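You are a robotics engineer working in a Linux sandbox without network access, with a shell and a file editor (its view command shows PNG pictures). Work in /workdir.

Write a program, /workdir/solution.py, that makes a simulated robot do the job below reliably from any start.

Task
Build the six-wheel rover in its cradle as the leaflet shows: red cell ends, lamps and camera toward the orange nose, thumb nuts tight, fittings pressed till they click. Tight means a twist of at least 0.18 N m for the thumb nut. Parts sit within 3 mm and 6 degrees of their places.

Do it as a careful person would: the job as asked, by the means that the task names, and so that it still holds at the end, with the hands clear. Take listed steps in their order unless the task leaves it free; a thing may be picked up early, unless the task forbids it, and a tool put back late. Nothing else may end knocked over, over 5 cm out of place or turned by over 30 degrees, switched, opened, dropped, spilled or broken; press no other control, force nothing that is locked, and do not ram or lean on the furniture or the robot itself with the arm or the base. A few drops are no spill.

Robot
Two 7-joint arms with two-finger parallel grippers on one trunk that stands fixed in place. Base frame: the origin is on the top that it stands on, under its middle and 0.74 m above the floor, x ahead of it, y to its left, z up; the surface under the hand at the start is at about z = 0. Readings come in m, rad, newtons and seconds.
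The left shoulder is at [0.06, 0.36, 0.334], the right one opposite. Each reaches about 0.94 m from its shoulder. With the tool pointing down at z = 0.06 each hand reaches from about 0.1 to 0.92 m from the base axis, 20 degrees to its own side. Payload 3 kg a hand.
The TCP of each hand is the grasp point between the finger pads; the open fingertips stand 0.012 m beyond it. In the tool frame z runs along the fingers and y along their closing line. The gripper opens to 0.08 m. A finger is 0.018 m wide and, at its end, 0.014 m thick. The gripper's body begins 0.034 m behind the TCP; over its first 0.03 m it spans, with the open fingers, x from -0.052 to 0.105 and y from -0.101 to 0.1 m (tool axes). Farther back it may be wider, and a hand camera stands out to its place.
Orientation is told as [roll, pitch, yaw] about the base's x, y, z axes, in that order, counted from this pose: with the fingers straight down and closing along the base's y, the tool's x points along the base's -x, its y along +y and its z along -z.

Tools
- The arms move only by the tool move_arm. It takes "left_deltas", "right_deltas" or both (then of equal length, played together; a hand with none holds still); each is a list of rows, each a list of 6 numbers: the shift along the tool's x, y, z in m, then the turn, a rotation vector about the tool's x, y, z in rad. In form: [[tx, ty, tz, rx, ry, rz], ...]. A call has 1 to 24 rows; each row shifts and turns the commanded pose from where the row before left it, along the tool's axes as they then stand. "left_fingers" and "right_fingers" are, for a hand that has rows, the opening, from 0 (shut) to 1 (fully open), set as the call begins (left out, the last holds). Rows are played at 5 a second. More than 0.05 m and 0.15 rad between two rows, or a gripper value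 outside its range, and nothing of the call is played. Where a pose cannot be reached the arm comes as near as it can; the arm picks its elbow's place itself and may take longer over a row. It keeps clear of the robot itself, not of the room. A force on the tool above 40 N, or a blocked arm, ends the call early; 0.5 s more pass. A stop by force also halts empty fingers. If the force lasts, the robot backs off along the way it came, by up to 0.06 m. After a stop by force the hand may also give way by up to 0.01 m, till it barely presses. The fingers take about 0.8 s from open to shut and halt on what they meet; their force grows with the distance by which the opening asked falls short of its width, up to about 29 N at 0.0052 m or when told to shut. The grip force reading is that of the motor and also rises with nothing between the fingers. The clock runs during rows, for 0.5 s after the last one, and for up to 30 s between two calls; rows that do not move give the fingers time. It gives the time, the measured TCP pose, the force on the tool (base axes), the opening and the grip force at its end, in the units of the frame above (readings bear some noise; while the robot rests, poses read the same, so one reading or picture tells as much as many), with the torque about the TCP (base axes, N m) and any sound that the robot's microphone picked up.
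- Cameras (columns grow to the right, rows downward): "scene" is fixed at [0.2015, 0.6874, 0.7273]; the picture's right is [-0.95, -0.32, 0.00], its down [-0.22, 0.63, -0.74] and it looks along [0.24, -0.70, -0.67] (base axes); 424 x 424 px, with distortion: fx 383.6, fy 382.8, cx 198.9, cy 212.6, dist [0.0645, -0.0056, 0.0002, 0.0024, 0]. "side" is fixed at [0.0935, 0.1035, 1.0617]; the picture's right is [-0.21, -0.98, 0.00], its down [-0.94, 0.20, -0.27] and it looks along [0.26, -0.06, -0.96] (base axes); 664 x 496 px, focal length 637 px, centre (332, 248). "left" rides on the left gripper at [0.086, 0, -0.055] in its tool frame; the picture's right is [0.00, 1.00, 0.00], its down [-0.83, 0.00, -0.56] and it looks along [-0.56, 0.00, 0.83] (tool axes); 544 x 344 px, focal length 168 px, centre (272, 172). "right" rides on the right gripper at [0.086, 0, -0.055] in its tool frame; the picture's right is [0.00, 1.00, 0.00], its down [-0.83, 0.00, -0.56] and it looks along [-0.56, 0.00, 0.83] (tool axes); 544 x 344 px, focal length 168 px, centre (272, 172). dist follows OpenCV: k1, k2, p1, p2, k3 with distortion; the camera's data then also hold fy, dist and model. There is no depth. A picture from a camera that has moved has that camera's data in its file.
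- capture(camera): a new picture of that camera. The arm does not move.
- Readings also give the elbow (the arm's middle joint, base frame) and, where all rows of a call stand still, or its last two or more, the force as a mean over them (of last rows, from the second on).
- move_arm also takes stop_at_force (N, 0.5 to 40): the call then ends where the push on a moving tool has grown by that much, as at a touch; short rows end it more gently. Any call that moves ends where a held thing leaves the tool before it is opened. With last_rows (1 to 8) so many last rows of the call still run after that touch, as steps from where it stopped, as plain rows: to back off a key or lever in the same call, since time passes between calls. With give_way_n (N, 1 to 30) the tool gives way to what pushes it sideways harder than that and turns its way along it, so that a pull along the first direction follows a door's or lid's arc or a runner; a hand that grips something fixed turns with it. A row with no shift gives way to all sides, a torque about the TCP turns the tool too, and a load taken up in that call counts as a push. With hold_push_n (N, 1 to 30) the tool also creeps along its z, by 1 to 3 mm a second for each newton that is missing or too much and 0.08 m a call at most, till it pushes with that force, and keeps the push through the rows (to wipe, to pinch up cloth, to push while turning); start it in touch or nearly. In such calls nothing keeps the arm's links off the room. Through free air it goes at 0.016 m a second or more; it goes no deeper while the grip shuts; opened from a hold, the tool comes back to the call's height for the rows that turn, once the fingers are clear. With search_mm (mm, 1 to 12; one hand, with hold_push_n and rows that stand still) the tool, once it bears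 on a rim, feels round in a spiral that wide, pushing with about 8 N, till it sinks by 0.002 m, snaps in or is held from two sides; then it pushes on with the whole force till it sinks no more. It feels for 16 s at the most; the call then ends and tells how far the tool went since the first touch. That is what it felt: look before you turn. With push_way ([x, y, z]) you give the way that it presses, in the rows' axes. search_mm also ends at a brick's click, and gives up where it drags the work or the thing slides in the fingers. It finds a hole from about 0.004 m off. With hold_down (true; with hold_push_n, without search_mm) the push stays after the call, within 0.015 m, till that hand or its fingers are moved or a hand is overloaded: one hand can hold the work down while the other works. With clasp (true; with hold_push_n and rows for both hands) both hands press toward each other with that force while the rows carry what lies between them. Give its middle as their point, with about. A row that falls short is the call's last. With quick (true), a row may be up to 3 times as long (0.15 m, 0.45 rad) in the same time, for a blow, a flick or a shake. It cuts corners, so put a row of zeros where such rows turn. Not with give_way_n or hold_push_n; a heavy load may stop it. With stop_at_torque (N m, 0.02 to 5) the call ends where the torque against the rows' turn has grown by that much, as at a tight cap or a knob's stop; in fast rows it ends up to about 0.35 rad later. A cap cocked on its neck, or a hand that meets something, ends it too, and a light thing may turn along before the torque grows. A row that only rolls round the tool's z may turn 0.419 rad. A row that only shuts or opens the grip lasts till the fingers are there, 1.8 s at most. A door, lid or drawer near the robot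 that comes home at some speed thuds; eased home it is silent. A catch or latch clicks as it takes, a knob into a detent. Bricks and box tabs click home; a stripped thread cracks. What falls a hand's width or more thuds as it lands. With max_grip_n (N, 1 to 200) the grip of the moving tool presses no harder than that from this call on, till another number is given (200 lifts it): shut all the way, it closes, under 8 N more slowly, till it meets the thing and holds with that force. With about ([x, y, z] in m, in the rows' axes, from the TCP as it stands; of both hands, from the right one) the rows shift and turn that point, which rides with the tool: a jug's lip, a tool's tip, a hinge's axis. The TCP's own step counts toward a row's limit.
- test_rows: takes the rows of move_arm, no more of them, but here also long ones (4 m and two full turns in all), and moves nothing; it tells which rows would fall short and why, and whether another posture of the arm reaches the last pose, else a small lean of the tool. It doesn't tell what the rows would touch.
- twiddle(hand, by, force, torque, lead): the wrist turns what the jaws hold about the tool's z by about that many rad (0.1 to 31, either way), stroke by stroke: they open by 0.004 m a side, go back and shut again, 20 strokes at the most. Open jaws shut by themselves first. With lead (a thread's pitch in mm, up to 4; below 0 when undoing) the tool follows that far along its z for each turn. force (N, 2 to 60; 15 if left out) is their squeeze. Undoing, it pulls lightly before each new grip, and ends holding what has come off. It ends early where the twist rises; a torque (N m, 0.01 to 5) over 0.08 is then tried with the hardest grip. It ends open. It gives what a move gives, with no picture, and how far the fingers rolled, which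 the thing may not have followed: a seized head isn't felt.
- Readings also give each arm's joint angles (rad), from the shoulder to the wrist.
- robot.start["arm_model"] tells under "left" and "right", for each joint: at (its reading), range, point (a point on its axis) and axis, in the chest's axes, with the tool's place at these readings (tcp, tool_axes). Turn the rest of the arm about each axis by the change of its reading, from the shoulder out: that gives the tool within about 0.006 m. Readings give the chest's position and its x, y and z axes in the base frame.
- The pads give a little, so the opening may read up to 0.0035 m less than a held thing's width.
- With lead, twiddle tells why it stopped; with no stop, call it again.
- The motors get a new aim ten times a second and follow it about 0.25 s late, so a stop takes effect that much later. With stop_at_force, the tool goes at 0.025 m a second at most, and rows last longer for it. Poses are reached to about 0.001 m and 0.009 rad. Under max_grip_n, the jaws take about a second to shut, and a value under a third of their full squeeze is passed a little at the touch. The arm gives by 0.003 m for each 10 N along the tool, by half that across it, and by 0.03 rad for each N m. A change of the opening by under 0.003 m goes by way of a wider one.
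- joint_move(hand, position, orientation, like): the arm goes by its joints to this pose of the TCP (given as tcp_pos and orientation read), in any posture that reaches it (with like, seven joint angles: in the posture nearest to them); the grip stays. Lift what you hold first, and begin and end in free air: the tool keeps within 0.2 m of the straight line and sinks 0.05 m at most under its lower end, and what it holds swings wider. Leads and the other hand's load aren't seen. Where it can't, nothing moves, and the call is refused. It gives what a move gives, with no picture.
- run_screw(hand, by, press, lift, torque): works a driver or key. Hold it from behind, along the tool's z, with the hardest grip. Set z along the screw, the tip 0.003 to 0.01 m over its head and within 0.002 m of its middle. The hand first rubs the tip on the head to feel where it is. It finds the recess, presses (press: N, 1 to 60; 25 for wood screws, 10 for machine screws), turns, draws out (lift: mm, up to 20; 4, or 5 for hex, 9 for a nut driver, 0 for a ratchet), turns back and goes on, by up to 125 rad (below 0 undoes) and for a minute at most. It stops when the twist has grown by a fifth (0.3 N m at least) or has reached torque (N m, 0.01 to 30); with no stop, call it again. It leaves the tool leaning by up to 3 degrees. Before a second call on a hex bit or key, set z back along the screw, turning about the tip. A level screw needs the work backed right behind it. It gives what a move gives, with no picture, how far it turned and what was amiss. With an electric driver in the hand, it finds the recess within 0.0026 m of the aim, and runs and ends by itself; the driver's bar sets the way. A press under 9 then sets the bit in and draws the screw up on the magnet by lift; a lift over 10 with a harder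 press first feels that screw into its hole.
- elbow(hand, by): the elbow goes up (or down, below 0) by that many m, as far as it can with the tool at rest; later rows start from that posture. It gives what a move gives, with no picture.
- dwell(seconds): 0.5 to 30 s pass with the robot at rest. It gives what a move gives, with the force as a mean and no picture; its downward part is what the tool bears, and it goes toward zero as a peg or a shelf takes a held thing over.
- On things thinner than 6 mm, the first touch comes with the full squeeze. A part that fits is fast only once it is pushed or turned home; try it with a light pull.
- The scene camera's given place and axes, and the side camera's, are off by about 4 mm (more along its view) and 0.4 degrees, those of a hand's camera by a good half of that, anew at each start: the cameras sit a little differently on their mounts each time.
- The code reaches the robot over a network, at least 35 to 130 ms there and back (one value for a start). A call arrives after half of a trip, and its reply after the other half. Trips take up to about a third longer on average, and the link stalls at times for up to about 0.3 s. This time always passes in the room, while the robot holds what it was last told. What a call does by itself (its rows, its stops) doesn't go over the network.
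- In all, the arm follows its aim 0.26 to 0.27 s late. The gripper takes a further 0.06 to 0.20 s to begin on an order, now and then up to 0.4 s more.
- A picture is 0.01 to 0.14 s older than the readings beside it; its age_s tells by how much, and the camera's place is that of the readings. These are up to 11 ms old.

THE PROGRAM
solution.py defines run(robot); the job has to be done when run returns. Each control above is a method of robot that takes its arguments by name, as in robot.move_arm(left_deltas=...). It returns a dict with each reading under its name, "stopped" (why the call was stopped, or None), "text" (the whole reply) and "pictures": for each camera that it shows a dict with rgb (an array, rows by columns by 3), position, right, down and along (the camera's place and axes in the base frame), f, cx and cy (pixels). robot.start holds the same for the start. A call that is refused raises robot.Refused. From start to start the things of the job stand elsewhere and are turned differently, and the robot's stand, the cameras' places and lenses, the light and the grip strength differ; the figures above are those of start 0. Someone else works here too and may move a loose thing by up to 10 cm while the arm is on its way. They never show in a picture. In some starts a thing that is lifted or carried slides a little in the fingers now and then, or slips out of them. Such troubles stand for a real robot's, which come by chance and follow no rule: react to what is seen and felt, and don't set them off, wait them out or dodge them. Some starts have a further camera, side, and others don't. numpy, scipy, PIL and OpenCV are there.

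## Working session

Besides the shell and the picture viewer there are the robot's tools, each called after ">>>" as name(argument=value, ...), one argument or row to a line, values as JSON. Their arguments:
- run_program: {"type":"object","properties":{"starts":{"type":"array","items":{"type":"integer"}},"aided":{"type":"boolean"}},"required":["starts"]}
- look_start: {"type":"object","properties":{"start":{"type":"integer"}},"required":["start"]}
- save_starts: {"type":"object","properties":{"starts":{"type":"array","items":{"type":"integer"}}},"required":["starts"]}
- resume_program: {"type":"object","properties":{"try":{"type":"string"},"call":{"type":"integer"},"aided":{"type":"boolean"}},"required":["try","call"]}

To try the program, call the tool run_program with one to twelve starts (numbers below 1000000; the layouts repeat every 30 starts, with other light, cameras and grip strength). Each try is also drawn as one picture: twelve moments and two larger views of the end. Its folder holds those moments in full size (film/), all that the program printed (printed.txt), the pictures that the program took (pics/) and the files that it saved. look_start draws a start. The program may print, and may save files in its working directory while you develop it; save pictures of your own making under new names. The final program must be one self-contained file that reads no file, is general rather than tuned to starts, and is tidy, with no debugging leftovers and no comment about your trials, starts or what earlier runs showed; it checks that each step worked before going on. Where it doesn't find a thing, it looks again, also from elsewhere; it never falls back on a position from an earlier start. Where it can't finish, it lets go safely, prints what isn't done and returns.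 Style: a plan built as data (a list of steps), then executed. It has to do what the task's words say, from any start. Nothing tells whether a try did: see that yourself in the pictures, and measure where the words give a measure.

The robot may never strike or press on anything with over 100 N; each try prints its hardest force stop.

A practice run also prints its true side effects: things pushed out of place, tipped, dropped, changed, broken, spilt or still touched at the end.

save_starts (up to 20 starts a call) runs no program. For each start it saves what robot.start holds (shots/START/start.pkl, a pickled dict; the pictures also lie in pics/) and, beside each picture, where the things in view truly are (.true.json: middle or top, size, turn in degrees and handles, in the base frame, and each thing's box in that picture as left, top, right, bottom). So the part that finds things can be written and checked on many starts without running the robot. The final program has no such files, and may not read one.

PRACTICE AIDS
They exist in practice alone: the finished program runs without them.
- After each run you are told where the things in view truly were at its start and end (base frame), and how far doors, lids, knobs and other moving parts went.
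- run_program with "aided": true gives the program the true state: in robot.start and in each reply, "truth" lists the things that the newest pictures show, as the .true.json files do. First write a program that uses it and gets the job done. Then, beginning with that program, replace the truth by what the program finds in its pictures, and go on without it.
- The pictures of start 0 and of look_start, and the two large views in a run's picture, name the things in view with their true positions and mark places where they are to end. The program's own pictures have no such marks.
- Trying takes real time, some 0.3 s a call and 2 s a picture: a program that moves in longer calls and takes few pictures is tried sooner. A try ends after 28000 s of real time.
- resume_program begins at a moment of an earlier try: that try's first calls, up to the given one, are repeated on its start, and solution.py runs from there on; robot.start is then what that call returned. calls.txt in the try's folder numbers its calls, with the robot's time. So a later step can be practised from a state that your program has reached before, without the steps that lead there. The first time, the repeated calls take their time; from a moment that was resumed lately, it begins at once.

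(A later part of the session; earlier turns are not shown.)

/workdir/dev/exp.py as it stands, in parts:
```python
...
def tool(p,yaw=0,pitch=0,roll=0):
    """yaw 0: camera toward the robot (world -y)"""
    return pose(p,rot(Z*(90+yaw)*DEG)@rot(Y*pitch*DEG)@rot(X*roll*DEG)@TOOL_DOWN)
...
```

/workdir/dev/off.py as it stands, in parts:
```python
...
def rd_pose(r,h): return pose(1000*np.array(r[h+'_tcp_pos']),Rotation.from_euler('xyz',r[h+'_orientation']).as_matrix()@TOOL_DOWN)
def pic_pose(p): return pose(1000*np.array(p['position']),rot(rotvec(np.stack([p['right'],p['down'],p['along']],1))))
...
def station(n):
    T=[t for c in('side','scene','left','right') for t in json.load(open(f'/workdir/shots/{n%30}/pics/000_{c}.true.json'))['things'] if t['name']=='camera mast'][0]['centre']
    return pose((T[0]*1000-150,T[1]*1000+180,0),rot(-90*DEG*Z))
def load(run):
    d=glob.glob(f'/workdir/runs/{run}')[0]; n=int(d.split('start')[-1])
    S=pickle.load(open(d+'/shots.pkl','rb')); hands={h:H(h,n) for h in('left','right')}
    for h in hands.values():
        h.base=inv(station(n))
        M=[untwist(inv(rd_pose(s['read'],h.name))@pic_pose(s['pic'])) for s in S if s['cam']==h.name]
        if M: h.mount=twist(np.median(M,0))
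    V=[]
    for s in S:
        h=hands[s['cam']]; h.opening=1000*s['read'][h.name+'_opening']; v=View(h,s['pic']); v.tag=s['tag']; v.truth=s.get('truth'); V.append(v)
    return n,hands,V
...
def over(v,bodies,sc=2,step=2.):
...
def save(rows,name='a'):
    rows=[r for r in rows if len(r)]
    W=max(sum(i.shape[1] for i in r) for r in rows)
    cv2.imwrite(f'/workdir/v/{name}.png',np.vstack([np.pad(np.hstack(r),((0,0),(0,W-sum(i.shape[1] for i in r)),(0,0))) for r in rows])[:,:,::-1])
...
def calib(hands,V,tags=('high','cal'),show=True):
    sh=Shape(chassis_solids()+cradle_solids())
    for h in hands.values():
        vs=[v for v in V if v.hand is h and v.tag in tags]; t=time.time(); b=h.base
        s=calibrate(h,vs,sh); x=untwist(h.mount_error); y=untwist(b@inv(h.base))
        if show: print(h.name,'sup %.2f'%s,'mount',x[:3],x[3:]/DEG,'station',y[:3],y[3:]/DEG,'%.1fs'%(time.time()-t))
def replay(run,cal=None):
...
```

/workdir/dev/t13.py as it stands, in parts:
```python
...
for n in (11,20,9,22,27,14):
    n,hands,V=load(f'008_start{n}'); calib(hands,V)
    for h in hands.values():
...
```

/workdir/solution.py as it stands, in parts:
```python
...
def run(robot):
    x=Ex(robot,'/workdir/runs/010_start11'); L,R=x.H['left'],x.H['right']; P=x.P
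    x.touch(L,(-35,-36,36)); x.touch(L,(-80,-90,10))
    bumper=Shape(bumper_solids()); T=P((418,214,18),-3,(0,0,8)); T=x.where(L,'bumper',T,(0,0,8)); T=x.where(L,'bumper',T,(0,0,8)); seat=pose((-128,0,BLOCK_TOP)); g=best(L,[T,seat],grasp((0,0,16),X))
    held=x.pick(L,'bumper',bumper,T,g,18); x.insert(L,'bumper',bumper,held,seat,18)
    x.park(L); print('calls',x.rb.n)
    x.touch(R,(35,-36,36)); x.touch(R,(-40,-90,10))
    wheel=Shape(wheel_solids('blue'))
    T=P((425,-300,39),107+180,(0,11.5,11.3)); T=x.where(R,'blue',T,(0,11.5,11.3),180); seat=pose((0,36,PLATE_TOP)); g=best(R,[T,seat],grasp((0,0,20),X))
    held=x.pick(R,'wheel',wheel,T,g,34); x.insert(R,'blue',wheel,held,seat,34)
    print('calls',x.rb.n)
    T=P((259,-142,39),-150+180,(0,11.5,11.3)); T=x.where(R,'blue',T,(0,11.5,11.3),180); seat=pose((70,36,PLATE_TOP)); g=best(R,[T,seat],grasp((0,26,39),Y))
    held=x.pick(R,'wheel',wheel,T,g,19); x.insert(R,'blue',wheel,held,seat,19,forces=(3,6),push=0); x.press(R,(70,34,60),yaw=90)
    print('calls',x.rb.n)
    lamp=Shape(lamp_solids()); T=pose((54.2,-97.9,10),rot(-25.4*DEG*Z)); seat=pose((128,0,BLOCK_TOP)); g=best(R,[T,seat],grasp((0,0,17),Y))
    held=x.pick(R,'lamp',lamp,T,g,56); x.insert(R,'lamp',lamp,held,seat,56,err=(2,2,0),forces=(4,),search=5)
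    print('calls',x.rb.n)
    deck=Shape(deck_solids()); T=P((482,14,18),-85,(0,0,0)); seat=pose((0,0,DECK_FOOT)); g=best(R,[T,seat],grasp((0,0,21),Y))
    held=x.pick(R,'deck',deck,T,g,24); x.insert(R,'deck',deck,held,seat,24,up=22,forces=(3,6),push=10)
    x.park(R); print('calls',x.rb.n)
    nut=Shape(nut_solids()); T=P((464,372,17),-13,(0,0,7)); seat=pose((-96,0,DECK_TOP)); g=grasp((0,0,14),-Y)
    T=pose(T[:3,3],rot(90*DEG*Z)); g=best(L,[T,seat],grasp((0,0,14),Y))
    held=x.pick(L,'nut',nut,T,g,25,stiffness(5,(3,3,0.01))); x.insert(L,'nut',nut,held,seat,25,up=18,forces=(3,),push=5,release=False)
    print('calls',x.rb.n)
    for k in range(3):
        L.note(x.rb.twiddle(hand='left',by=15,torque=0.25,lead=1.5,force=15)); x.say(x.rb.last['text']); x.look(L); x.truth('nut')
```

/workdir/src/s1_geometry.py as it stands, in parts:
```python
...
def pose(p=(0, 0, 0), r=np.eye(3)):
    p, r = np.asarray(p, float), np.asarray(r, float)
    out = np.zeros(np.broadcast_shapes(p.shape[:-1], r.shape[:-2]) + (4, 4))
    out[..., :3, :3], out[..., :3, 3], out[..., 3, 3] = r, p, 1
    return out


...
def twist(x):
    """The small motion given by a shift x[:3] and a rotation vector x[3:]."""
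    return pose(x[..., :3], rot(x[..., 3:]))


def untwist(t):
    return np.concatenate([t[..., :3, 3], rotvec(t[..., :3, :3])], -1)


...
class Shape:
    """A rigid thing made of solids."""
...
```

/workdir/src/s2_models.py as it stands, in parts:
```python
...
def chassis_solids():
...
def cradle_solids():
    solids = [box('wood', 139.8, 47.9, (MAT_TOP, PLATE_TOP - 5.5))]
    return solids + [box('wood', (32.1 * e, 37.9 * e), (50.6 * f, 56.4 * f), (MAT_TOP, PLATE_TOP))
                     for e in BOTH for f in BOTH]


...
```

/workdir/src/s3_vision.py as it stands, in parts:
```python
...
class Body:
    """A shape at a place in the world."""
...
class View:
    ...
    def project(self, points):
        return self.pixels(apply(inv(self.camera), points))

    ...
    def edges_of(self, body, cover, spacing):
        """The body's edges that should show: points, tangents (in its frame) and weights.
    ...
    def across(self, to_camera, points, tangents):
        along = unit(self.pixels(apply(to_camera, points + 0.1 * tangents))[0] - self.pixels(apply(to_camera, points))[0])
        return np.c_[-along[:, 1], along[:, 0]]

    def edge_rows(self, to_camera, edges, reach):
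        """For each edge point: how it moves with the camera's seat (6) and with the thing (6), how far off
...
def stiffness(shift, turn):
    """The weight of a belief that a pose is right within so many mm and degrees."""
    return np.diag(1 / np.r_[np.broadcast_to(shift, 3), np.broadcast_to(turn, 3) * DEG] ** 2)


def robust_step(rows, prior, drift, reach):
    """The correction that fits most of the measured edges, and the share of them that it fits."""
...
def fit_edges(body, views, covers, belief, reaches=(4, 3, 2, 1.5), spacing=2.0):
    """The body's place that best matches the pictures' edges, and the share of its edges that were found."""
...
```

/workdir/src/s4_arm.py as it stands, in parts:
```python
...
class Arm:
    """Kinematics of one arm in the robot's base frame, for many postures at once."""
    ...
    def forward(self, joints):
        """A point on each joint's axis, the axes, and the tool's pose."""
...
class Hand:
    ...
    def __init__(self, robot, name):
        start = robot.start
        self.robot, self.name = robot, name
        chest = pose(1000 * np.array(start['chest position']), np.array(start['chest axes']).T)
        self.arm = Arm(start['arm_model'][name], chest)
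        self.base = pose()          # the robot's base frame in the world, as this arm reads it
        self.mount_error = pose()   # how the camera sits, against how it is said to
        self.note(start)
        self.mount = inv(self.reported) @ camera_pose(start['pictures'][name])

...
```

```bash
cd /workdir/dev; export OMP_NUM_THREADS=1 OPENBLAS_NUM_THREADS=1; python3 - <<'E'
import pickle,collections
for n in range(0,30,1):
    st=pickle.load(open(f'/workdir/shots/{n}/start.pkl','rb'))
    print(n,{c:(round(p['f'],1),p['cx'],p['cy'],p['rgb'].shape[:2],'dist' in p) for c,p in st['pictures'].items() if c in('left','right')} if n<4 else {c:(round(p['f'],1),'dist' in p) for c,p in st['pictures'].items()})
E
cat > t14.py <<'E'
from off import *
sh=Shape(chassis_solids()+cradle_solids())
for n in (11,20,9,22,27,14):
    n,hands,V=load(f'008_start{n}'); calib(hands,V,show=False)
    for h in hands.values():
        vs=[v for v in V if v.hand is h and v.tag in('high','cal')]; b=inv(station(n)); h.base=b.copy(); f0=vs[0].focal; c0=vs[0].centre.copy(); k=np.zeros(4)
        for it,reach in enumerate((4,4,3,3,2,2,1.5,1.5,1.5,1.5)):
            R=[]
            for v in vs:
                e=v.edges_of(Body(sh,pose()),np.zeros(v.free.shape),3); r=v.edge_rows(inv(v.camera),e,reach)
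                px=v.project(e[0])[0]-v.centre; ac=v.across(inv(v.camera),e[0],e[1]); rad=(px*ac).sum(1); r2=(px**2).sum(1)/v.focal**2
                r[:,-3]-=k[3]*rad*r2
                R.append(np.c_[r[:,:12],rad,ac,rad*r2,r[:,12:]])
            prior=linalg.block_diag(stiffness(5,0.4),stiffness((20,20,1e-3),(1e-3,1e-3,5)),np.diag([1/.03**2,1/2**2,1/2**2,1/0.03**2]))
            st,sup=robust_step(np.concatenate(R),prior,np.r_[untwist(h.mount_error),np.zeros(6),k],reach)
            h.mount_error=h.mount_error@twist(st[:6]); h.base=inv(twist(st[6:12]))@h.base; k+=st[12:]
            for v in vs: v.focal=f0*(1+k[0]); v.centre=c0+k[1:3]
        x=untwist(h.mount_error); y=untwist(b@inv(h.base))
        print(n,h.name,'sup %.2f'%sup,'mount',x[:3],x[3:]/DEG,'station',y[:2],(y[5]/DEG).round(2),'f%%',(k*[100,1,1,100]).round(2))
E
python3 t14.py
```

```text
0 {'right': (167.6, 272.0, 172.0, (344, 544), False), 'left': (167.6, 272.0, 172.0, (344, 544), False)}
1 {'right': (167.6, 272.0, 172.0, (344, 544), False), 'left': (167.6, 272.0, 172.0, (344, 544), False)}
2 {'right': (167.6, 272.0, 172.0, (344, 544), False), 'left': (167.6, 272.0, 172.0, (344, 544), False)}
3 {'right': (167.6, 272.0, 172.0, (344, 544), False), 'left': (167.6, 272.0, 172.0, (344, 544), False)}
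4 {'scene': (463.5, True), 'right': (167.6, False), 'left': (167.6, False), 'side': (604.0, False)}
5 {'scene': (456.8, True), 'right': (167.6, False), 'left': (167.6, False), 'side': (602.8, False)}
6 {'scene': (451.0, True), 'right': (167.6, False), 'left': (167.6, False), 'side': (578.6, False)}
7 {'scene': (463.5, True), 'right': (167.6, False), 'left': (167.6, False), 'side': (638.9, False)}
8 {'scene': (508.1, True), 'right': (167.6, False), 'left': (167.6, False), 'side': (681.0, False)}
9 {'scene': (589.5, True), 'right': (167.6, False), 'left': (167.6, False), 'side': (681.4, False)}
10 {'scene': (374.4, True), 'right': (167.6, False), 'left': (167.6, False), 'side': (597.8, False)}
11 {'scene': (502.2, True), 'right': (167.6, False), 'left': (167.6, False), 'side': (675.0, False)}
12 {'scene': (408.3, True), 'right': (167.6, False), 'left': (167.6, False), 'side': (595.8, False)}
13 {'scene': (525.0, True), 'right': (167.6, False), 'left': (167.6, False), 'side': (590.8, False)}
14 {'scene': (447.7, True), 'right': (167.6, False), 'left': (167.6, False), 'side': (632.8, False)}
15 {'scene': (576.9, True), 'right': (167.6, False), 'left': (167.6, False), 'side': (681.4, False)}
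16 {'scene': (458.1, True), 'right': (167.6, False), 'left': (167.6, False), 'side': (622.0, False)}
17 {'scene': (501.8, True), 'right': (167.6, False), 'left': (167.6, False), 'side': (612.0, False)}
18 {'scene': (458.2, True), 'right': (167.6, False), 'left': (167.6, False), 'side': (472.9, False)}
19 {'scene': (501.2, True), 'right': (167.6, False), 'left': (167.6, False), 'side': (681.4, False)}
20 {'scene': (521.6, True), 'right': (167.6, False), 'left': (167.6, False), 'side': (541.3, False)}
21 {'scene': (480.0, True), 'right': (167.6, False), 'left': (167.6, False), 'side': (644.5, False)}
22 {'scene': (589.5, True), 'right': (167.6, False), 'left': (167.6, False), 'side': (575.0, False)}
23 {'scene': (557.3, True), 'right': (167.6, False), 'left': (167.6, False), 'side': (587.3, False)}
24 {'scene': (527.9, True), 'right': (167.6, False), 'left': (167.6, False), 'side': (675.2, False)}
25 {'scene': (489.3, True), 'right': (167.6, False), 'left': (167.6, False), 'side': (681.4, False)}
26 {'scene': (471.8, True), 'right': (167.6, False), 'left': (167.6, False), 'side': (556.3, False)}
27 {'scene': (159.0, True), 'right': (167.6, False), 'left': (167.6, False), 'side': (567.5, False)}
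28 {'scene': (438.6, True), 'right': (167.6, False), 'left': (167.6, False), 'side': (681.4, False)}
29 {'scene': (447.2, True), 'right': (167.6, False), 'left': (167.6, False), 'side': (507.3, False)}
11 left sup 0.75 mount [-2.21  3.32 -1.56] [ 0.17 -0.05  0.24] station [ 0.46 -0.61] -0.22 f%% [-0.34 -0.32 -0.24  0.11]
11 right sup 0.69 mount [-0.1  -0.46  0.45] [ 0.09  0.47 -0.22] station [-0.14 -0.78] 0.3 f%% [ 0.13  0.71 -0.01  0.18]
20 left sup 0.77 mount [-1.35  0.38 -4.44] [-0.08  0.04  0.35] station [0.31 1.01] -0.15 f%% [-0.22 -0.25 -0.31  0.06]
20 right sup 0.65 mount [ 1.21  2.86 -5.21] [-0.03  0.31 -0.36] station [1.1  0.25] 0.41 f%% [ 0.2   0.5  -0.31  0.02]
9 left sup 0.77 mount [-3.6  -0.29  0.18] [ 0.07 -0.13  0.39] station [-0.95  0.36] -0.16 f%% [-0.33 -0.19  0.29  0.04]
9 right sup 0.71 mount [-0.51  1.77 -2.86] [ 0.18  0.37 -0.49] station [-0.49  1.05] 0.3 f%% [-0.05  0.37 -0.11  0.26]
22 left sup 0.74 mount [-0.5   0.14 -1.7 ] [0.09 0.01 0.04] station [0.58 1.09] -0.26 f%% [-0.   -0.55 -0.57  0.22]
22 right sup 0.69 mount [-0.15  2.06  0.  ] [ 0.41  0.23 -0.47] station [1.22 0.32] 0.32 f%% [0.03 0.43 0.29 0.29]
27 left sup 0.74 mount [-1.87  0.92 -2.47] [-0.08 -0.08  0.32] station [-1.2  -0.63] -0.18 f%% [ 0.19 -0.27 -0.55  0.19]
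27 right sup 0.70 mount [ 0.    1.47 -6.06] [ 0.3   0.17 -0.51] station [-1.58  0.23] 0.44 f%% [-0.56  0.25 -0.51  0.1 ]
14 left sup 0.78 mount [-0.27  1.75 -4.04] [-0.12 -0.4   0.16] station [-1.27  0.03] -0.18 f%% [-0.14 -0.3  -0.07  0.19]
14 right sup 0.68 mount [0.26 1.49 0.19] [ 0.36 -0.08 -0.3 ] station [-0.84  0.52] 0.24 f%% [ 0.14  0.97 -0.24  0.07]
```

```bash
cd /workdir/dev; export OMP_NUM_THREADS=1 OPENBLAS_NUM_THREADS=1; sed -i "s/v.tag=s\['tag'\];/v.tag=s['tag']; v.joints=np.array(s['read'][h.name+'_joint angles']);/" off.py
cat > t15.py <<'E'
from off import *
from s4_arm import Arm
sh=Shape(chassis_solids()+cradle_solids())
for name in ('left','right'):
  for n in (11,20,9,22,27,14):
    n,hands,V=load(f'008_start{n}'); calib(hands,V,show=False); st0=pickle.load(open(f'/workdir/shots/{n}/start.pkl','rb'))
    h=hands[name]; arm=Arm(st0['arm_model'][name],pose((0,0,334)))
    vs=[v for v in V if v.hand is h and v.tag in('high','cal','survey')]; b=inv(station(n)); h.base=b.copy(); k=np.zeros(7)
    for v in vs: v.rep0=v.reported.copy(); p,a,_=arm.forward(v.joints[None]); v.xi=np.c_[np.cross(p[0],a[0]),a[0]]
    for it,reach in enumerate((4,4,3,3,2,2,1.5,1.5,1.5,1.5)):
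        R=[]
        for v in vs:
            v.reported=twist(k@v.xi)@v.rep0
            e=v.edges_of(Body(sh,pose()),np.zeros(v.free.shape),3)
            if not len(e[0]): continue
            r=v.edge_rows(inv(v.camera),e,reach)
            J=np.array([untwist(h.base@twist(1e-4*x)@inv(h.base))/1e-4 for x in v.xi])
            R.append(np.c_[r[:,:12],-r[:,6:12]@J.T,r[:,12:]])
        prior=linalg.block_diag(stiffness(3,0.3),stiffness((0.5,0.5,1e-3),(1e-3,1e-3,0.1)),np.eye(7)/(0.3*DEG)**2)
        st,sup=robust_step(np.concatenate(R),prior,np.r_[untwist(h.mount_error),untwist(b@inv(h.base)),k],reach)
        h.mount_error=h.mount_error@twist(st[:6]); h.base=inv(twist(st[6:12]))@h.base; k+=st[12:]
    x=untwist(h.mount_error); y=untwist(b@inv(h.base))
    print(n,h.name,len(vs),'sup %.2f'%sup,'mount',x[:3],x[3:]/DEG,'station',y[:2],(y[5]/DEG).round(2),'dq',(k/DEG).round(2))
E
python3 t15.py
```

```text
11 left 9 sup 0.76 mount [-2.05  2.98 -1.3 ] [0.06 0.03 0.02] station [ 0.29 -0.04] 0.05 dq [-0.15 -0.12  0.08 -0.02 -0.02  0.1   0.03]
20 left 9 sup 0.79 mount [-1.36 -0.42 -4.1 ] [-0.27  0.17  0.14] station [0.28 0.61] -0.05 dq [ 0.09 -0.29 -0.01  0.15 -0.07  0.02  0.01]
9 left 9 sup 0.78 mount [-3.57 -1.15  0.67] [ 0.03 -0.04  0.15] station [-0.18  0.23] -0.07 dq [ 0.12 -0.16 -0.04  0.    0.02  0.08 -0.1 ]
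22 left 9 sup 0.68 mount [ 0.14  0.14 -1.28] [-0.04  0.05 -0.12] station [0.43 0.62] -0.09 dq [-0.02 -0.07  0.08  0.03 -0.06  0.06  0.14]
27 left 9 sup 0.78 mount [-1.72  0.58 -1.31] [-0.2   0.06  0.11] station [-0.43 -0.11] -0.03 dq [ 0.02 -0.04  0.01 -0.14 -0.04  0.1  -0.03]
14 left 9 sup 0.79 mount [-0.21  1.   -3.24] [-0.24 -0.31 -0.1 ] station [-0.42  0.09] -0.08 dq [ 0.19 -0.21 -0.1   0.03 -0.02  0.03 -0.07]
11 right 9 sup 0.74 mount [-0.56 -1.37  1.85] [0.01 0.28 0.13] station [ 0.11 -0.1 ] -0.01 dq [-0.   -0.15 -0.03 -0.04 -0.05  0.15 -0.05]
20 right 9 sup 0.73 mount [ 0.85  2.   -3.43] [-0.09  0.11  0.05] station [0.58 0.02] 0.08 dq [ 0.22 -0.23 -0.12 -0.03  0.01  0.19  0.  ]
9 right 9 sup 0.75 mount [-0.65  0.4  -1.21] [-0.03  0.17 -0.01] station [-0.56  0.79] 0.09 dq [ 0.18 -0.21 -0.08 -0.02 -0.09  0.27 -0.13]
22 right 9 sup 0.77 mount [-0.14 -0.33  2.76] [ 0.1   0.04 -0.07] station [0.32 0.38] 0.11 dq [ 0.36 -0.39 -0.25 -0.02 -0.02  0.31 -0.07]
27 right 9 sup 0.77 mount [ 0.25 -0.13 -5.15] [-0.06 -0.06 -0.06] station [-0.91  0.54] -0.06 dq [ 0.01 -0.55 -0.07  0.22 -0.07  0.14 -0.01]
14 right 9 sup 0.72 mount [-0.53  0.28  1.65] [ 0.13 -0.23 -0.03] station [-0.46  0.41] 0.03 dq [ 0.08 -0.2  -0.03  0.03 -0.1   0.19  0.1 ]
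```

```bash
cd /workdir; sed -i 's/x.touch(L,(-35,-36,36)); x.touch(L,(-80,-90,10))/x.touch(L,(-270,280,0))/; s/x.touch(R,(-40,-90,10))/x.touch(R,(-40,-90,10)); x.touch(R,(270,280,0))/' solution.py; head -8 solution.py
```

```text
import sys; sys.path.insert(0,'/workdir/dev')
from exp import *
def run(robot):
    x=Ex(robot,'/workdir/runs/010_start11'); L,R=x.H['left'],x.H['right']; P=x.P
    x.touch(L,(-270,280,0))
    bumper=Shape(bumper_solids()); T=P((418,214,18),-3,(0,0,8)); T=x.where(L,'bumper',T,(0,0,8)); T=x.where(L,'bumper',T,(0,0,8)); seat=pose((-128,0,BLOCK_TOP)); g=best(L,[T,seat],grasp((0,0,16),X))
    held=x.pick(L,'bumper',bumper,T,g,18); x.insert(L,'bumper',bumper,held,seat,18)
    x.park(L); print('calls',x.rb.n)
```

>>> resume_program(
  try="010_start11",
  call=103,
  aided=true,
)

```text
start 11: the program crashed; ended at 278 s after 88 calls; force stops 5, the hardest at 50 N; side effects: none; picture: runs/013_start11/film.png
truly, at the start (base frame, m): rover deck middle [0.482, 0.014, 0.036], turned -85.0 degrees; sample canister middle [0.364, -0.159, 0.027], turned -131.0 degrees; green cell middle [0.509, 0.178, 0.019], turned 23.0 degrees; green cell middle [0.588, 0.371, 0.009], turned 144.0 degrees; yellow wheel unit middle [0.313, 0.253, 0.039], turned -90.0 degrees; yellow wheel unit middle [0.258, 0.376, 0.039], turned -103.0 degrees; yellow wheel unit middle [0.233, 0.276, 0.039], turned 49.0 degrees; blue wheel unit middle [0.259, -0.296, 0.039], turned 148.0 degrees; blue wheel unit middle [0.259, -0.142, 0.039], turned -150.0 degrees; blue wheel unit middle [0.425, -0.3, 0.039], turned 107.0 degrees; headlamp bar middle [0.252, -0.004, 0.019], turned -115.0 degrees; rear bumper middle [0.418, 0.214, 0.018], turned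 -3.0 degrees; thumb nut middle [0.464, 0.372, 0.017], turned -13.0 degrees; thumb nut middle [0.351, 0.399, 0.017], turned -7.0 degrees; camera mast middle [0.5, -0.13, 0.055], turned -90.0 degrees; rover camera middle [0.445, -0.204, 0.021], turned -157.0 degrees
truly, at the end (base frame, m): rover deck middle [0.482, 0.014, 0.036], turned -85.0 degrees; sample canister middle [0.364, -0.16, 0.027], turned -131.0 degrees; green cell middle [0.35, 0.09, 0.049], turned -90.0 degrees; green cell middle [0.35, 0.01, 0.049], turned -90.0 degrees; yellow wheel unit middle [0.313, 0.253, 0.039], turned -90.0 degrees; yellow wheel unit middle [0.259, 0.38, 0.039], turned -103.0 degrees; yellow wheel unit middle [0.236, 0.279, 0.039], turned 49.0 degrees; blue wheel unit middle [0.255, -0.294, 0.039], turned 148.0 degrees; blue wheel unit middle [0.263, -0.14, 0.039], turned -150.0 degrees; blue wheel unit middle [0.424, -0.296, 0.039], turned 110.0 degrees; headlamp bar middle [0.252, -0.004, 0.019], turned -115.0 degrees; rear bumper middle [0.492, 0.189, 0.018], turned -7.0 degrees; thumb nut middle [0.464, 0.372, 0.017], turned -13.0 degrees; thumb nut middle [0.351, 0.399, 0.017], turned -7.0 degrees; camera mast middle [0.5, -0.131, 0.055], turned -89.0 degrees; rover camera middle [0.445, -0.205, 0.021], turned -157.0 degrees
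calls 39
calls 86
Traceback (most recent call last):
  File "solution.py", line 15, in run
    held=x.pick(R,'wheel',wheel,T,g,19); x.insert(R,'blue',wheel,held,seat,19,forces=(3,6),push=0); x.press(R,(70,34,60),yaw=90)
  File "/workdir/dev/exp.py", line 53, in pick
    G=T@g; x.go(h,shifted(G,Z*120),80,2); vs=[x.look(h)]; h.move([shifted(G,Z*50)],still=2); vs.append(x.look(h))
           ~~~~^^^^^^^^^^^^^^^^^^^^^^^^^
  File "/workdir/dev/exp.py", line 25, in go
    q,ok=h.reach(T[None]); assert ok[0],'no ik'
                                  ~~^^^
AssertionError: no ik
```

```bash
cd /workdir; cat runs/013*/log.txt | cut -c1-230
```

```text
#1 t=162.1 move_arm left=14 f=0.0 -> [628.9, 320.2, 71.0] F [-0.9, 0.9, 0.6] op 0.0 
  go err [0.56 0.  ] dq [-0.07 -0.    0.06  0.   -0.06 -0.    0.04]
#2 t=163.0 move_arm left=3 -> [630.2, 320.1, 65.8] F [0.1, -0.2, -0.5] op 0.0 stops so far: 1, the hardest at 40 N | stopped in row 2 (left hand): the force on the tool passed its limit at 40 N (the readings are from after the sto
#3 t=164.4 move_arm left=16 stop_at_force=3 -> [629.5, 319.9, 57.3] F [-0.5, -0.3, 0.4] op 0.0 stops so far: 1, the hardest at 40 N | stopped in row 4 (left hand): force
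  tip [-0.1   0.33 46.6 ]
#4 t=166.2 move_arm left=6 hold_push_n=3 -> [629.4, 319.8, 53.5] F [-1.8, 0.8, 2.2] op 0.0 stops so far: 1, the hardest at 40 N
  tip 3 [-0.    0.23 42.8 ] raw 41.5
#5 t=168.0 move_arm left=6 hold_push_n=12 -> [630.0, 320.7, 38.1] F [-1.7, 0.4, 0.4] op 0.0 stops so far: 1, the hardest at 40 N
  tip 12 [-0.91  0.83 27.4 ] raw 26.1
#6 t=169.0 move_arm left=2 -> [628.5, 319.3, 100.7] F [0.3, -0.8, -0.2] op 0.0 stops so far: 1, the hardest at 40 N
#7 t=171.0 move_arm left=7 f=1.0 -> [397.4, 213.6, 189.3] F [-0.2, 0.1, -1.1] op 80.0 stops so far: 1, the hardest at 40 N
  go err [0.63 0.01] dq [-0.21 -0.01  0.22 -0.    0.04  0.   -0.03]
#8 pic 0 left
  where bumper [-164.   68.   10.] [ 0.  0. 87.] 0.0
#9 t=172.1 move_arm left=2 f=1.0 -> [397.4, 213.8, 188.0] F [0.0, 0.1, -0.1] op 80.0 stops so far: 1, the hardest at 40 N
  go err [0.73 0.01] dq [-0.21  0.    0.22 -0.    0.05  0.01 -0.04]
#10 pic 1 left
  where bumper [-164.   68.   10.] [ 0.  0. 87.] 0.0
#11 t=175.8 move_arm left=15 f=1.0 -> [416.8, 213.8, 144.4] F [-0.4, 0.1, -0.4] op 80.0 stops so far: 1, the hardest at 40 N
  go err [0.54 0.01] dq [-0.11  0.    0.11  0.    0.02 -0.   -0.01]
#12 pic 2 left
#13 t=177.3 move_arm left=4 -> [417.0, 213.8, 74.9] F [-0.7, 0.1, 1.1] op 80.0 stops so far: 1, the hardest at 40 N
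#14 pic 3 left
  fit bumper [-164.1   69.5    8.8] [ 2.9 -1.1 89.9] sup 0.27 moved [ 1.49  0.23 -1.24  2.96 -0.99  2.97]
#15 t=178.9 move_arm left=2 f=0.35 -> [418.7, 213.2, 47.8] F [-0.1, -0.3, 0.3] op 28.6 stops so far: 1, the hardest at 40 N
#16 t=180.5 move_arm left=1 stop_at_force=8 -> [418.1, 212.4, 23.4] F [-0.2, 0.3, 2.1] op 28.6 stops so far: 1, the hardest at 40 N
  at grasp [-0.58 -0.34  0.   -0.    0.   -0.  ]
#17 t=181.5 move_arm left=1 f=0.0 -> [418.1, 212.4, 23.4] F [-0.4, -0.7, -0.5] op 0.1 stops so far: 1, the hardest at 40 N
#18 pic 4 left
#19 t=183.2 move_arm left=5 -> [419.0, 212.6, 133.1] F [0.0, 0.3, 0.3] op 0.1 stops so far: 1, the hardest at 40 N
#20 pic 5 left
  fit held [-163.1   69.5  118.3] [ 2.5 -1.6 91.1] sup 0.24 moved [-0.3   0.09 -0.05 -0.37 -0.48  1.19]
#21 t=186.7 move_arm left=14 -> [348.6, 178.1, 143.4] F [0.2, -1.1, 0.0] op 0.1 stops so far: 1, the hardest at 40 N
  go err [0.86 0.01] dq [ 0.05 -0.   -0.06 -0.   -0.02  0.    0.01]
#22 t=188.1 move_arm left=4 -> [347.8, 177.7, 91.8] F [-0.3, -0.7, 0.2] op 0.1 stops so far: 1, the hardest at 40 N
#23 pic 6 left
#24 t=189.2 move_arm left=2 -> [348.7, 177.5, 75.6] F [0.0, 0.7, 0.5] op 0.1 stops so far: 1, the hardest at 40 N
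  hover [-128.     0.3   60.9] [ 0.1  0.2 -0. ]
#25 pic 7 left
#26 t=191.1 move_arm left=6 stop_at_force=3 -> [348.7, 177.3, 60.2] F [0.4, 0.3, 1.4] op 0.1 stops so far: 1, the hardest at 40 N | stopped in row 6 (left hand): force
  part [ 0.3  0.2 -2.6] [-0.2 -0.2 -0. ]
#27 t=192.2 move_arm left=2 stop_at_force=6 -> [348.6, 177.3, 60.2] F [0.1, -0.4, 1.4] op 0.1 stops so far: 1, the hardest at 40 N | stopped in row 2 (left hand): force
  part [ 0.3  0.1 -2.6] [-0.2 -0.2 -0. ]
#28 t=193.3 move_arm left=2 stop_at_force=10 -> [348.5, 177.2, 60.3] F [-0.2, -1.1, 0.6] op 0.1 stops so far: 1, the hardest at 40 N | stopped in row 2 (left hand): force
  part [ 0.3  0.  -2.5] [ 0.   0.2 -0. ]
#29 t=194.6 move_arm left=2 stop_at_force=15 -> [348.5, 177.0, 60.3] F [-0.2, -0.6, 1.5] op 0.1 stops so far: 1, the hardest at 40 N | stopped in row 2 (left hand): force
  part [ 0.5  0.  -2.5] [ 0.   0.2 -0. ]
#30 t=195.6 move_arm left=2 stop_at_force=20 -> [348.5, 177.1, 60.1] F [-6.3, 0.8, 18.2] op 0.1 stops so far: 1, the hardest at 40 N
  part [ 0.5 -0.  -2.7] [-0.2 -0.1  0.2]
#31 t=197.2 move_arm left=5 hold_push_n=20 push_way=[-0.004, 0.004, 1.0] -> [348.6, 177.2, 60.1] F [-5.0, 0.2, 19.0] op 0.1 stops so far: 1, the hardest at 40 N
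  part [ 0.4  0.  -2.7] [-0.3 -0.3  0.2] tq [-0.18 -0.02  0.04]
#32 pic 8 left
#33 t=198.7 move_arm left=3 f=0.325 -> [348.0, 177.3, 60.4] F [0.6, -0.9, 0.9] op 6.8 stops so far: 2, the hardest at 40 N | stopped in row 1 (left hand): the force on the tool passed its limit at 40 N (the readings are from after
#34 t=200.1 move_arm left=4 -> [348.1, 177.1, 110.3] F [-0.2, 0.3, -0.4] op 6.8 stops so far: 2, the hardest at 40 N
#35 pic 9 left
  truth []
  fit seated [-129.     1.7   47.2] [-3.5 -2.6 -1.2] sup 0.34 moved [-0.96  1.67 -0.83 -3.56 -2.6  -1.31]
#36 t=201.2 move_arm left=2 -> [348.2, 176.9, 170.1] F [0.7, -0.4, -0.8] op 6.8 stops so far: 2, the hardest at 40 N
#37 t=202.0 move_arm left=1 -> [348.8, 176.7, 198.8] F [-0.1, 0.0, 0.1] op 6.8 stops so far: 2, the hardest at 40 N
#38 t=207.4 move_arm left=24 -> [307.3, 597.1, 340.9] F [0.2, 0.1, -0.6] op 6.8 stops so far: 2, the hardest at 40 N
#39 t=209.4 move_arm left=7 -> [199.1, 660.6, 379.9] F [-0.1, 0.3, 0.2] op 6.8 stops so far: 2, the hardest at 40 N
  go err [1.09 0.01] dq [ 0.15 -0.   -0.13 -0.   -0.09  0.01  0.08]
#40 t=214.5 move_arm right=22 f=0.0 -> [312.4, 14.1, 104.5] F [0.1, 0.0, 0.1] op 0.3 stops so far: 2, the hardest at 40 N
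  go err [1.57 0.  ] dq [-1.02  0.15  0.94 -0.03 -0.57  0.07  0.4 ]
#41 t=215.5 move_arm right=2 -> [313.7, 15.0, 58.0] F [-0.7, 0.5, 0.9] op 0.3 stops so far: 2, the hardest at 40 N
#42 t=217.0 move_arm right=6 stop_at_force=3 -> [313.4, 15.1, 48.3] F [-0.1, -0.8, 0.4] op 0.3 stops so far: 2, the hardest at 40 N | stopped in row 5 (right hand): force
  tip [0.07 0.31 2.92]
#43 t=218.8 move_arm right=6 hold_push_n=3 -> [313.4, 15.1, 48.3] F [0.2, -0.7, 3.4] op 0.3 stops so far: 2, the hardest at 40 N
  tip 3 [0.07 0.31 2.92] raw 0.30000000000000426
#44 t=220.7 move_arm right=6 hold_push_n=12 -> [313.4, 15.1, 48.2] F [-1.2, -4.0, 12.8] op 0.3 stops so far: 2, the hardest at 40 N
  tip 12 [0.07 0.31 2.82] raw 0.20000000000000284
#45 t=221.7 move_arm right=2 -> [313.7, 16.4, 130.9] F [0.2, 0.4, 1.1] op 0.3 stops so far: 2, the hardest at 40 N
#46 t=223.1 move_arm right=4 f=0.0 -> [257.0, 88.9, 80.8] F [0.0, -0.6, 0.0] op 0.3 stops so far: 2, the hardest at 40 N
  go err [2.91 0.01] dq [-0.86  0.14  0.78 -0.04 -0.69  0.12  0.48]
#47 t=224.4 move_arm right=3 -> [260.3, 90.4, 31.6] F [-0.2, -0.5, 0.4] op 0.3 stops so far: 2, the hardest at 40 N
#48 t=225.8 move_arm right=6 stop_at_force=3 -> [259.3, 90.3, 22.8] F [0.4, -0.7, 0.6] op 0.5 stops so far: 3, the hardest at 40 N | stopped in row 4 (right hand): the force on the tool passed its limit at 40 N (the readings are f
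  tip [-0.09  0.15  3.43]
#49 t=227.6 move_arm right=6 hold_push_n=3 -> [259.7, 90.6, 22.2] F [-0.2, -1.4, 2.9] op 0.4 stops so far: 3, the hardest at 40 N
  tip 3 [-0.39  0.55  2.83] raw 0.1999999999999993
#50 t=229.4 move_arm right=6 hold_push_n=12 -> [259.7, 90.6, 22.2] F [-1.5, -3.8, 11.0] op 0.4 stops so far: 3, the hardest at 40 N
  tip 12 [-0.39  0.55  2.83] raw 0.1999999999999993
#51 t=230.4 move_arm right=2 -> [259.4, 89.6, 106.2] F [-0.2, 0.0, -0.2] op 0.1 stops so far: 3, the hardest at 40 N
#52 t=233.6 move_arm right=13 f=0.0 -> [626.5, -219.2, 71.8] F [-12.4, 1.6, 9.1] op 0.1 stops so far: 3, the hardest at 40 N
  go err [3.51 0.03] dq [-0.62  0.1   0.61 -0.01 -0.64  0.07  0.42]
#53 t=234.5 move_arm right=3 -> [623.9, -219.1, 66.4] F [-10.5, -2.3, 7.0] op 0.1 stops so far: 4, the hardest at 50 N | stopped in row 2 (right hand): the force on the tool passed its limit at 50 N (the readings are from after th
#54 t=235.6 move_arm right=17 stop_at_force=3 -> [624.1, -219.7, 67.2] F [-8.4, -1.4, 4.3] op 0.1 stops so far: 4, the hardest at 50 N | stopped in row 2 (right hand): force
  tip [-0.38 -4.8  57.81]
#55 t=237.3 move_arm right=6 hold_push_n=3 -> [624.3, -218.7, 69.9] F [-6.8, 0.1, 3.0] op 0.1 stops so far: 4, the hardest at 50 N
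  tip 3 [-1.38 -4.6  60.51] raw 57.900000000000006
#56 t=239.2 move_arm right=6 hold_push_n=12 -> [623.6, -219.0, 64.7] F [-12.0, -0.5, 8.3] op 0.1 stops so far: 4, the hardest at 50 N
  tip 12 [-1.08 -5.3  55.31] raw 52.69999999999999
#57 t=239.9 move_arm right=1 -> [631.6, -219.5, 95.9] F [-1.8, -0.5, -0.1] op 0.1 stops so far: 4, the hardest at 50 N
#58 t=242.2 move_arm right=8 f=1.0 -> [393.6, -301.7, 188.9] F [-0.2, -0.2, 0.2] op 80.2 stops so far: 4, the hardest at 50 N
  go err [2.23 0.01] dq [-0.7  -0.07  0.73 -0.02  0.25  0.04 -0.19]
#59 pic 10 right
  where blue [350.4  63.   27.7] [ 0.  0. 17.] 3.2
#60 t=247.7 move_arm right=24 f=1.0 -> [411.9, -302.9, 169.8] F [0.3, 1.1, 0.6] op 80.2 stops so far: 4, the hardest at 50 N
#61 t=249.3 move_arm right=5 f=1.0 -> [411.3, -300.4, 165.8] F [0.4, -0.1, -0.1] op 80.2 stops so far: 4, the hardest at 50 N
  go err [0.87 0.  ] dq [-0.18 -0.01  0.2   0.    0.1   0.   -0.07]
#62 pic 11 right
#63 t=250.8 move_arm right=4 -> [412.3, -300.5, 95.3] F [0.2, 0.1, -0.2] op 80.2 stops so far: 4, the hardest at 50 N
#64 pic 12 right
  fit wheel [351.8  60.6  24.7] [-2.9  0.6 19.4] sup 0.28 moved [ 0.69 -2.76 -2.96 -2.88  0.56  2.4 ]
#65 t=251.9 move_arm right=2 f=0.55 -> [411.0, -301.1, 68.8] F [0.2, -1.7, 7.4] op 44.7 stops so far: 4, the hardest at 50 N
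#66 t=252.9 move_arm right=1 stop_at_force=8 -> [411.2, -301.2, 68.9] F [-0.4, -1.9, 3.8] op 44.6 stops so far: 4, the hardest at 50 N | stopped in row 1 (right hand): force
  at grasp [ -0.46  -0.41 -26.75  -0.     0.01  -0.  ]
#67 t=254.4 move_arm right=1 f=0.0 -> [415.0, -300.5, 79.8] F [-0.3, 0.6, 4.8] op 0.0 stops so far: 5, the hardest at 50 N | stopped in row 1 (right hand): the force on the tool passed its limit at 44 N (the readings are from afte
#68 pic 13 right
#69 t=256.1 move_arm right=5 -> [414.1, -299.8, 189.5] F [0.4, -1.1, -0.3] op 0.0 stops so far: 5, the hardest at 50 N
#70 pic 14 right
  fit held [351.5  57.9 134.9] [-1.7  0.4 19.4] sup 0.24 moved [-0.04 -0.34  0.1   1.19 -0.1   0.12]
#71 t=258.8 move_arm right=10 -> [390.4, 49.2, 172.8] F [0.2, -0.6, 0.0] op 0.0 stops so far: 5, the hardest at 50 N
  go err [2.13 0.01] dq [-0.55  0.03  0.54 -0.   -0.17  0.01  0.12]
#72 t=260.1 move_arm right=4 -> [389.4, 49.4, 118.0] F [0.3, 0.7, 0.5] op 0.0 stops so far: 5, the hardest at 50 N
#73 pic 15 right
#74 t=261.2 move_arm right=2 -> [389.0, 50.2, 104.2] F [-0.4, -0.2, 0.2] op 0.0 stops so far: 5, the hardest at 50 N
  hover [-0.2 35.5 49.2] [-0.1 -0.1 -0.2]
#75 pic 16 right
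#76 t=263.1 move_arm right=6 stop_at_force=3 -> [388.9, 50.1, 83.0] F [0.3, 0.0, 0.9] op 0.0 stops so far: 5, the hardest at 50 N
  part [-0.2 -0.6 -8. ] [-0.1  0.  -0.2]
#77 t=263.9 move_arm right=1 stop_at_force=6 -> [389.6, 49.9, 82.9] F [-1.0, 0.5, 0.2] op 0.0 stops so far: 5, the hardest at 50 N
  part [ 0.   0.1 -8.1] [-0.1  0.   0.4]
#78 t=264.7 move_arm right=1 stop_at_force=10 -> [389.5, 49.9, 82.8] F [0.5, -0.3, 0.1] op 0.0 stops so far: 5, the hardest at 50 N
  part [-0.  -0.  -8.2] [-0.1  0.  -0.2]
#79 t=265.5 move_arm right=1 stop_at_force=15 -> [389.8, 49.7, 83.7] F [-0.1, 0.5, 0.3] op 0.0 stops so far: 5, the hardest at 50 N
  part [ 0.2  0.3 -7.3] [-0.1  0.  -0.2]
#80 t=266.3 move_arm right=1 stop_at_force=20 -> [389.9, 49.9, 82.5] F [1.1, 0.5, 0.4] op 0.0 stops so far: 5, the hardest at 50 N
  part [ 0.3  0.8 -8.5] [ 0.3 -0.3  0.4]
#81 t=267.9 move_arm right=5 hold_push_n=20 push_way=[0.005, -0.007, 1.0] -> [389.5, 50.4, 56.3] F [-2.6, -2.8, 8.2] op 0.0 stops so far: 5, the hardest at 50 N
  part [ -0.3   0.4 -34.7] [ 0.3 -0.1  0.4] tq [-0.07  0.04 -0.01]
#82 pic 17 right
#83 t=270.0 move_arm right=3 f=0.525 -> [389.9, 50.3, 56.6] F [-0.4, -0.5, -0.9] op 41.8 stops so far: 5, the hardest at 50 N
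#84 t=271.4 move_arm right=4 -> [389.3, 50.1, 102.3] F [0.4, 0.2, -0.2] op 41.8 stops so far: 5, the hardest at 50 N
#85 pic 18 right
  truth [([0.255, -0.294, 0.039], 148.0, 9), ([0.263, -0.14, 0.039], -150.0, 9), ([0.424, -0.296, 0.039], 110.0, 9)]
  fit seated [-1.  35.2 37.2] [ 0.5 -3.9  0.7] sup 0.27 moved [-1.01 -0.81  1.2   0.49 -3.86  0.71]
#86 t=272.5 move_arm right=2 -> [389.0, 50.5, 162.3] F [0.9, -1.0, -0.7] op 41.8 stops so far: 5, the hardest at 50 N
#87 t=277.9 move_arm right=24 f=1.0 -> [244.5, -152.5, 187.9] F [0.7, -0.5, 0.3] op 79.8 stops so far: 5, the hardest at 50 N
  go err [1.21 0.  ] dq [-0.46 -0.05  0.51 -0.02  0.3   0.09 -0.23]
#88 pic 19 right
  where blue [200.  -81.3  27.7] [  0.   0. 120.] 4.5
```

```bash
cd /workdir/dev; export OMP_NUM_THREADS=1 OPENBLAS_NUM_THREADS=1; cat > t16.py <<'E'
from off import *
sh=Shape(chassis_solids()+cradle_solids())
for name in ('left','right'):
  A=[]
  for n in (11,20,9,22,27,14):
    n,hands,V=load(f'008_start{n}'); h=hands[name]; b=h.base; calib(hands,V,show=False)
    vs=[v for v in V if v.hand is h and v.tag in('high','cal')]; out=[]
    for v in vs:
        T,s=fit_edges(Body(sh,pose()),[v],[np.zeros(v.free.shape)],stiffness(20,5),(2,2,1.5,1.5,1.5),1.5)
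        cam=inv(T)@v.camera   # camera in chassis frame
        out.append(np.r_[untwist(inv(b@v.reported)@cam)/[1,1,1,DEG,DEG,DEG],s])
    out=np.array(out); A.append(out-np.r_[out[:,:6].mean(0),0])
    if n==11: print([ (v.tool[:3,3].round(0).tolist(),v.tool[:3,2].round(2).tolist()) for v in vs])
  print(name); print(np.c_[np.mean(A,0),np.std(A,0)[:,:6]])
E
python3 t16.py; grep -n "def \|still\|dwell" ../runs/008_start11/solution.py | head -20
```

```text
[([-0.0, 51.0, 301.0], [0.0, -0.48, -0.88]), ([-30.0, 31.0, 136.0], [0.0, -0.68, -0.73]), ([20.0, 1.0, 136.0], [-0.1, -0.01, -1.0]), ([39.0, 21.0, 136.0], [-0.0, 0.1, -1.0]), ([-21.0, -1.0, 137.0], [0.1, -0.01, -1.0])]
left
[[ 0.29  0.1   0.54  0.06 -0.09 -0.02  0.83  1.56  1.56  0.66  0.25  0.21  0.04]
 [-0.56 -1.02 -0.49 -0.08  0.11 -0.    0.81  0.37  0.33  0.26  0.06  0.07  0.02]
 [-0.47  0.68  0.11  0.03  0.14  0.08  0.79  1.02  0.52  0.38  0.1   0.05  0.04]
 [ 0.28  0.14 -0.   -0.06 -0.13 -0.02  0.75  0.28  0.4   0.38  0.08  0.07  0.04]
 [ 0.46  0.1  -0.16  0.04 -0.03 -0.03  0.78  0.92  1.06  0.51  0.08  0.09  0.04]]
[([100.0, 51.0, 302.0], [0.0, -0.48, -0.88]), ([30.0, 31.0, 137.0], [-0.0, -0.68, -0.73]), ([20.0, 0.0, 137.0], [-0.1, -0.01, -0.99]), ([-40.0, 19.0, 138.0], [0.0, 0.1, -1.0]), ([-20.0, 0.0, 138.0], [0.1, -0.01, -0.99])]
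right
[[-0.01 -0.65  0.12 -0.   -0.03 -0.03  0.82  1.19  0.83  0.96  0.18  0.18  0.05]
 [ 0.28 -1.65 -0.29 -0.04 -0.09 -0.    0.79  0.28  0.55  0.32  0.07  0.02  0.03]
 [-0.55  0.89  0.11  0.07  0.11  0.06  0.75  0.92  0.95  0.51  0.04  0.13  0.05]
 [-0.31  0.74 -0.04 -0.1   0.09  0.01  0.75  0.42  0.41  0.34  0.11  0.04  0.03]
 [ 0.59  0.67  0.1   0.07 -0.07 -0.04  0.76  0.77  0.86  0.45  0.1   0.06  0.02]]
5:def run(robot):
9:def main(d):
16:    def jm(h,p,rpy,tag=None):
24:            d.r=rb.dwell(seconds=0.5)
```

```bash
cd /workdir/dev; export OMP_NUM_THREADS=1 OPENBLAS_NUM_THREADS=1; cat > t17.py <<'E'
from off import *
S=pickle.load(open('/workdir/runs/008_start11/shots.pkl','rb'))
M0=None
for s in S:
    M=inv(rd_pose(s['read'],s['cam']))@pic_pose(s['pic'])
    if M0 is None or s['tag']=='high': M0=M
    print(s['cam'],s['tag'],untwist(inv(M0)@M)/[1,1,1,DEG,DEG,DEG],s['pic'].get('age_s'),np.array(s['read'][s['cam']+'_tcp_pos'])*1000,np.array(s['read'][s['cam']+'_orientation'])/DEG)
print(S[0]['pic'].keys(),S[0]['pic']['position'],S[0]['pic']['right'],S[0]['pic']['f'])
n,hands,V=load('008_start11'); calib(hands,V); sh=Shape(chassis_solids()+cradle_solids())
vs=[v for v in V if v.hand.name=='right' and v.tag=='cal']
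save([[over(v,[Body(sh,pose())],2)[60:560,200:900] for v in vs[i:i+2]] for i in (0,2)])
E
python3 t17.py
```

```text
right high [0. 0. 0. 0. 0. 0.] 0.052 [400.1 -49.7 300.2] [-0.11 28.42  0.11]
right cal [ 0.12  0.37  0.1   0.05 -0.06 -0.09] 0.036 [380.3  20.1 134.9] [ 0.23 42.97  0.  ]
right cal [-0.57  0.18 -0.3  -0.06 -0.04 -0.07] 0.032 [350.   30.3 134.7] [  0.11   5.79 -83.08]
right cal [ 0.12 -0.22 -1.12  0.04 -0.08 -0.12] 0.044 [369.6  90.1 135.2] [ 0.   -5.73 -0.11]
right cal [ 0.64  0.36 -0.49  0.1  -0.03 -0.09] 0.038 [350.3  70.3 135.1] [ 0.    5.67 82.91]
right survey [ 0.11  0.53 -0.14  0.02 -0.01 -0.08] 0.048 [ 289.9 -110.2  179.9] [ 0.11 48.53  0.  ]
right survey [ 0.31  0.53 -0.18  0.04 -0.04 -0.11] 0.043 [ 330.8 -359.2  190.2] [ 0.   43.09  0.  ]
right survey [-0.1   0.06  0.06 -0.07 -0.02 -0.07] 0.048 [ 519.8 -350.2  189.8] [ 0.   28.71 -0.11]
right survey [-0.1  -0.03 -0.05 -0.07 -0.02 -0.05] 0.048 [ 519.3 -150.1  180.2] [ 0.   28.71 -0.11]
right park [-0.62 -0.34 -0.59 -0.06 -0.01 -0.12] 0.044 [ 280.1 -579.6  400.2] [  0.    -0.06 -40.22]
left high [0. 0. 0. 0. 0. 0.] 0.048 [400.   49.9 300. ] [-0.23 28.53 -0.11]
left cal [ 0.22  0.21  0.07 -0.   -0.07 -0.01] 0.038 [380.   79.9 134.7] [-0.17 42.8  -0.29]
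left cal [-0.2   0.66  0.2  -0.01  0.05 -0.05] 0.035 [350.4  30.  135.1] [  0.06   5.61 -83.14]
left cal [ 0.11  0.44 -0.39  0.05 -0.03 -0.06] 0.049 [370.   10.2 134.8] [ 0.11 -5.67  0.11]
left cal [ 1.07 -0.03  0.03  0.05  0.01 -0.02] 0.051 [349.8  70.3 135.5] [-0.11  5.67 82.96]
left survey [ 0.21  0.27  0.27  0.   -0.03 -0.04] 0.038 [290.3 110.2 179.9] [-0.11 48.7   0.  ]
left survey [-0.19  0.02  0.1  -0.02 -0.04 -0.06] 0.041 [330.  360.3 190.2] [ 0.   43.03  0.  ]
left survey [ 0.21 -0.06  0.14 -0.02 -0.02  0.01] 0.035 [520.1 450.1 190.3] [ 0.   28.82  0.  ]
left survey [ 0.01  0.19  0.17 -0.    0.01  0.09] 0.039 [520.1 250.4 180.2] [-0.11 28.59  0.23]
left park [ 0.78 -0.13 -0.54  0.04 -0.1  -0.01] 0.033 [279.9 579.4 399.8] [-0.06 -0.17 40.11]
dict_keys(['position', 'right', 'down', 'along', 'f', 'cx', 'cy', 'age_s', 'rgb']) [ 0.35 -0.05  0.39] [-0.  1. -0.] 167.6
left sup 0.76 mount [-2.01  2.7  -1.15] [0.03 0.02 0.03] station [ 0.44 -0.65 -1.13] [ 0.01  0.   -0.02] 0.6s
right sup 0.77 mount [-0.37 -1.92  2.88] [0.   0.25 0.17] station [-0.1  -0.8  -2.58] [-0.01 -0.01 -0.11] 0.5s
```

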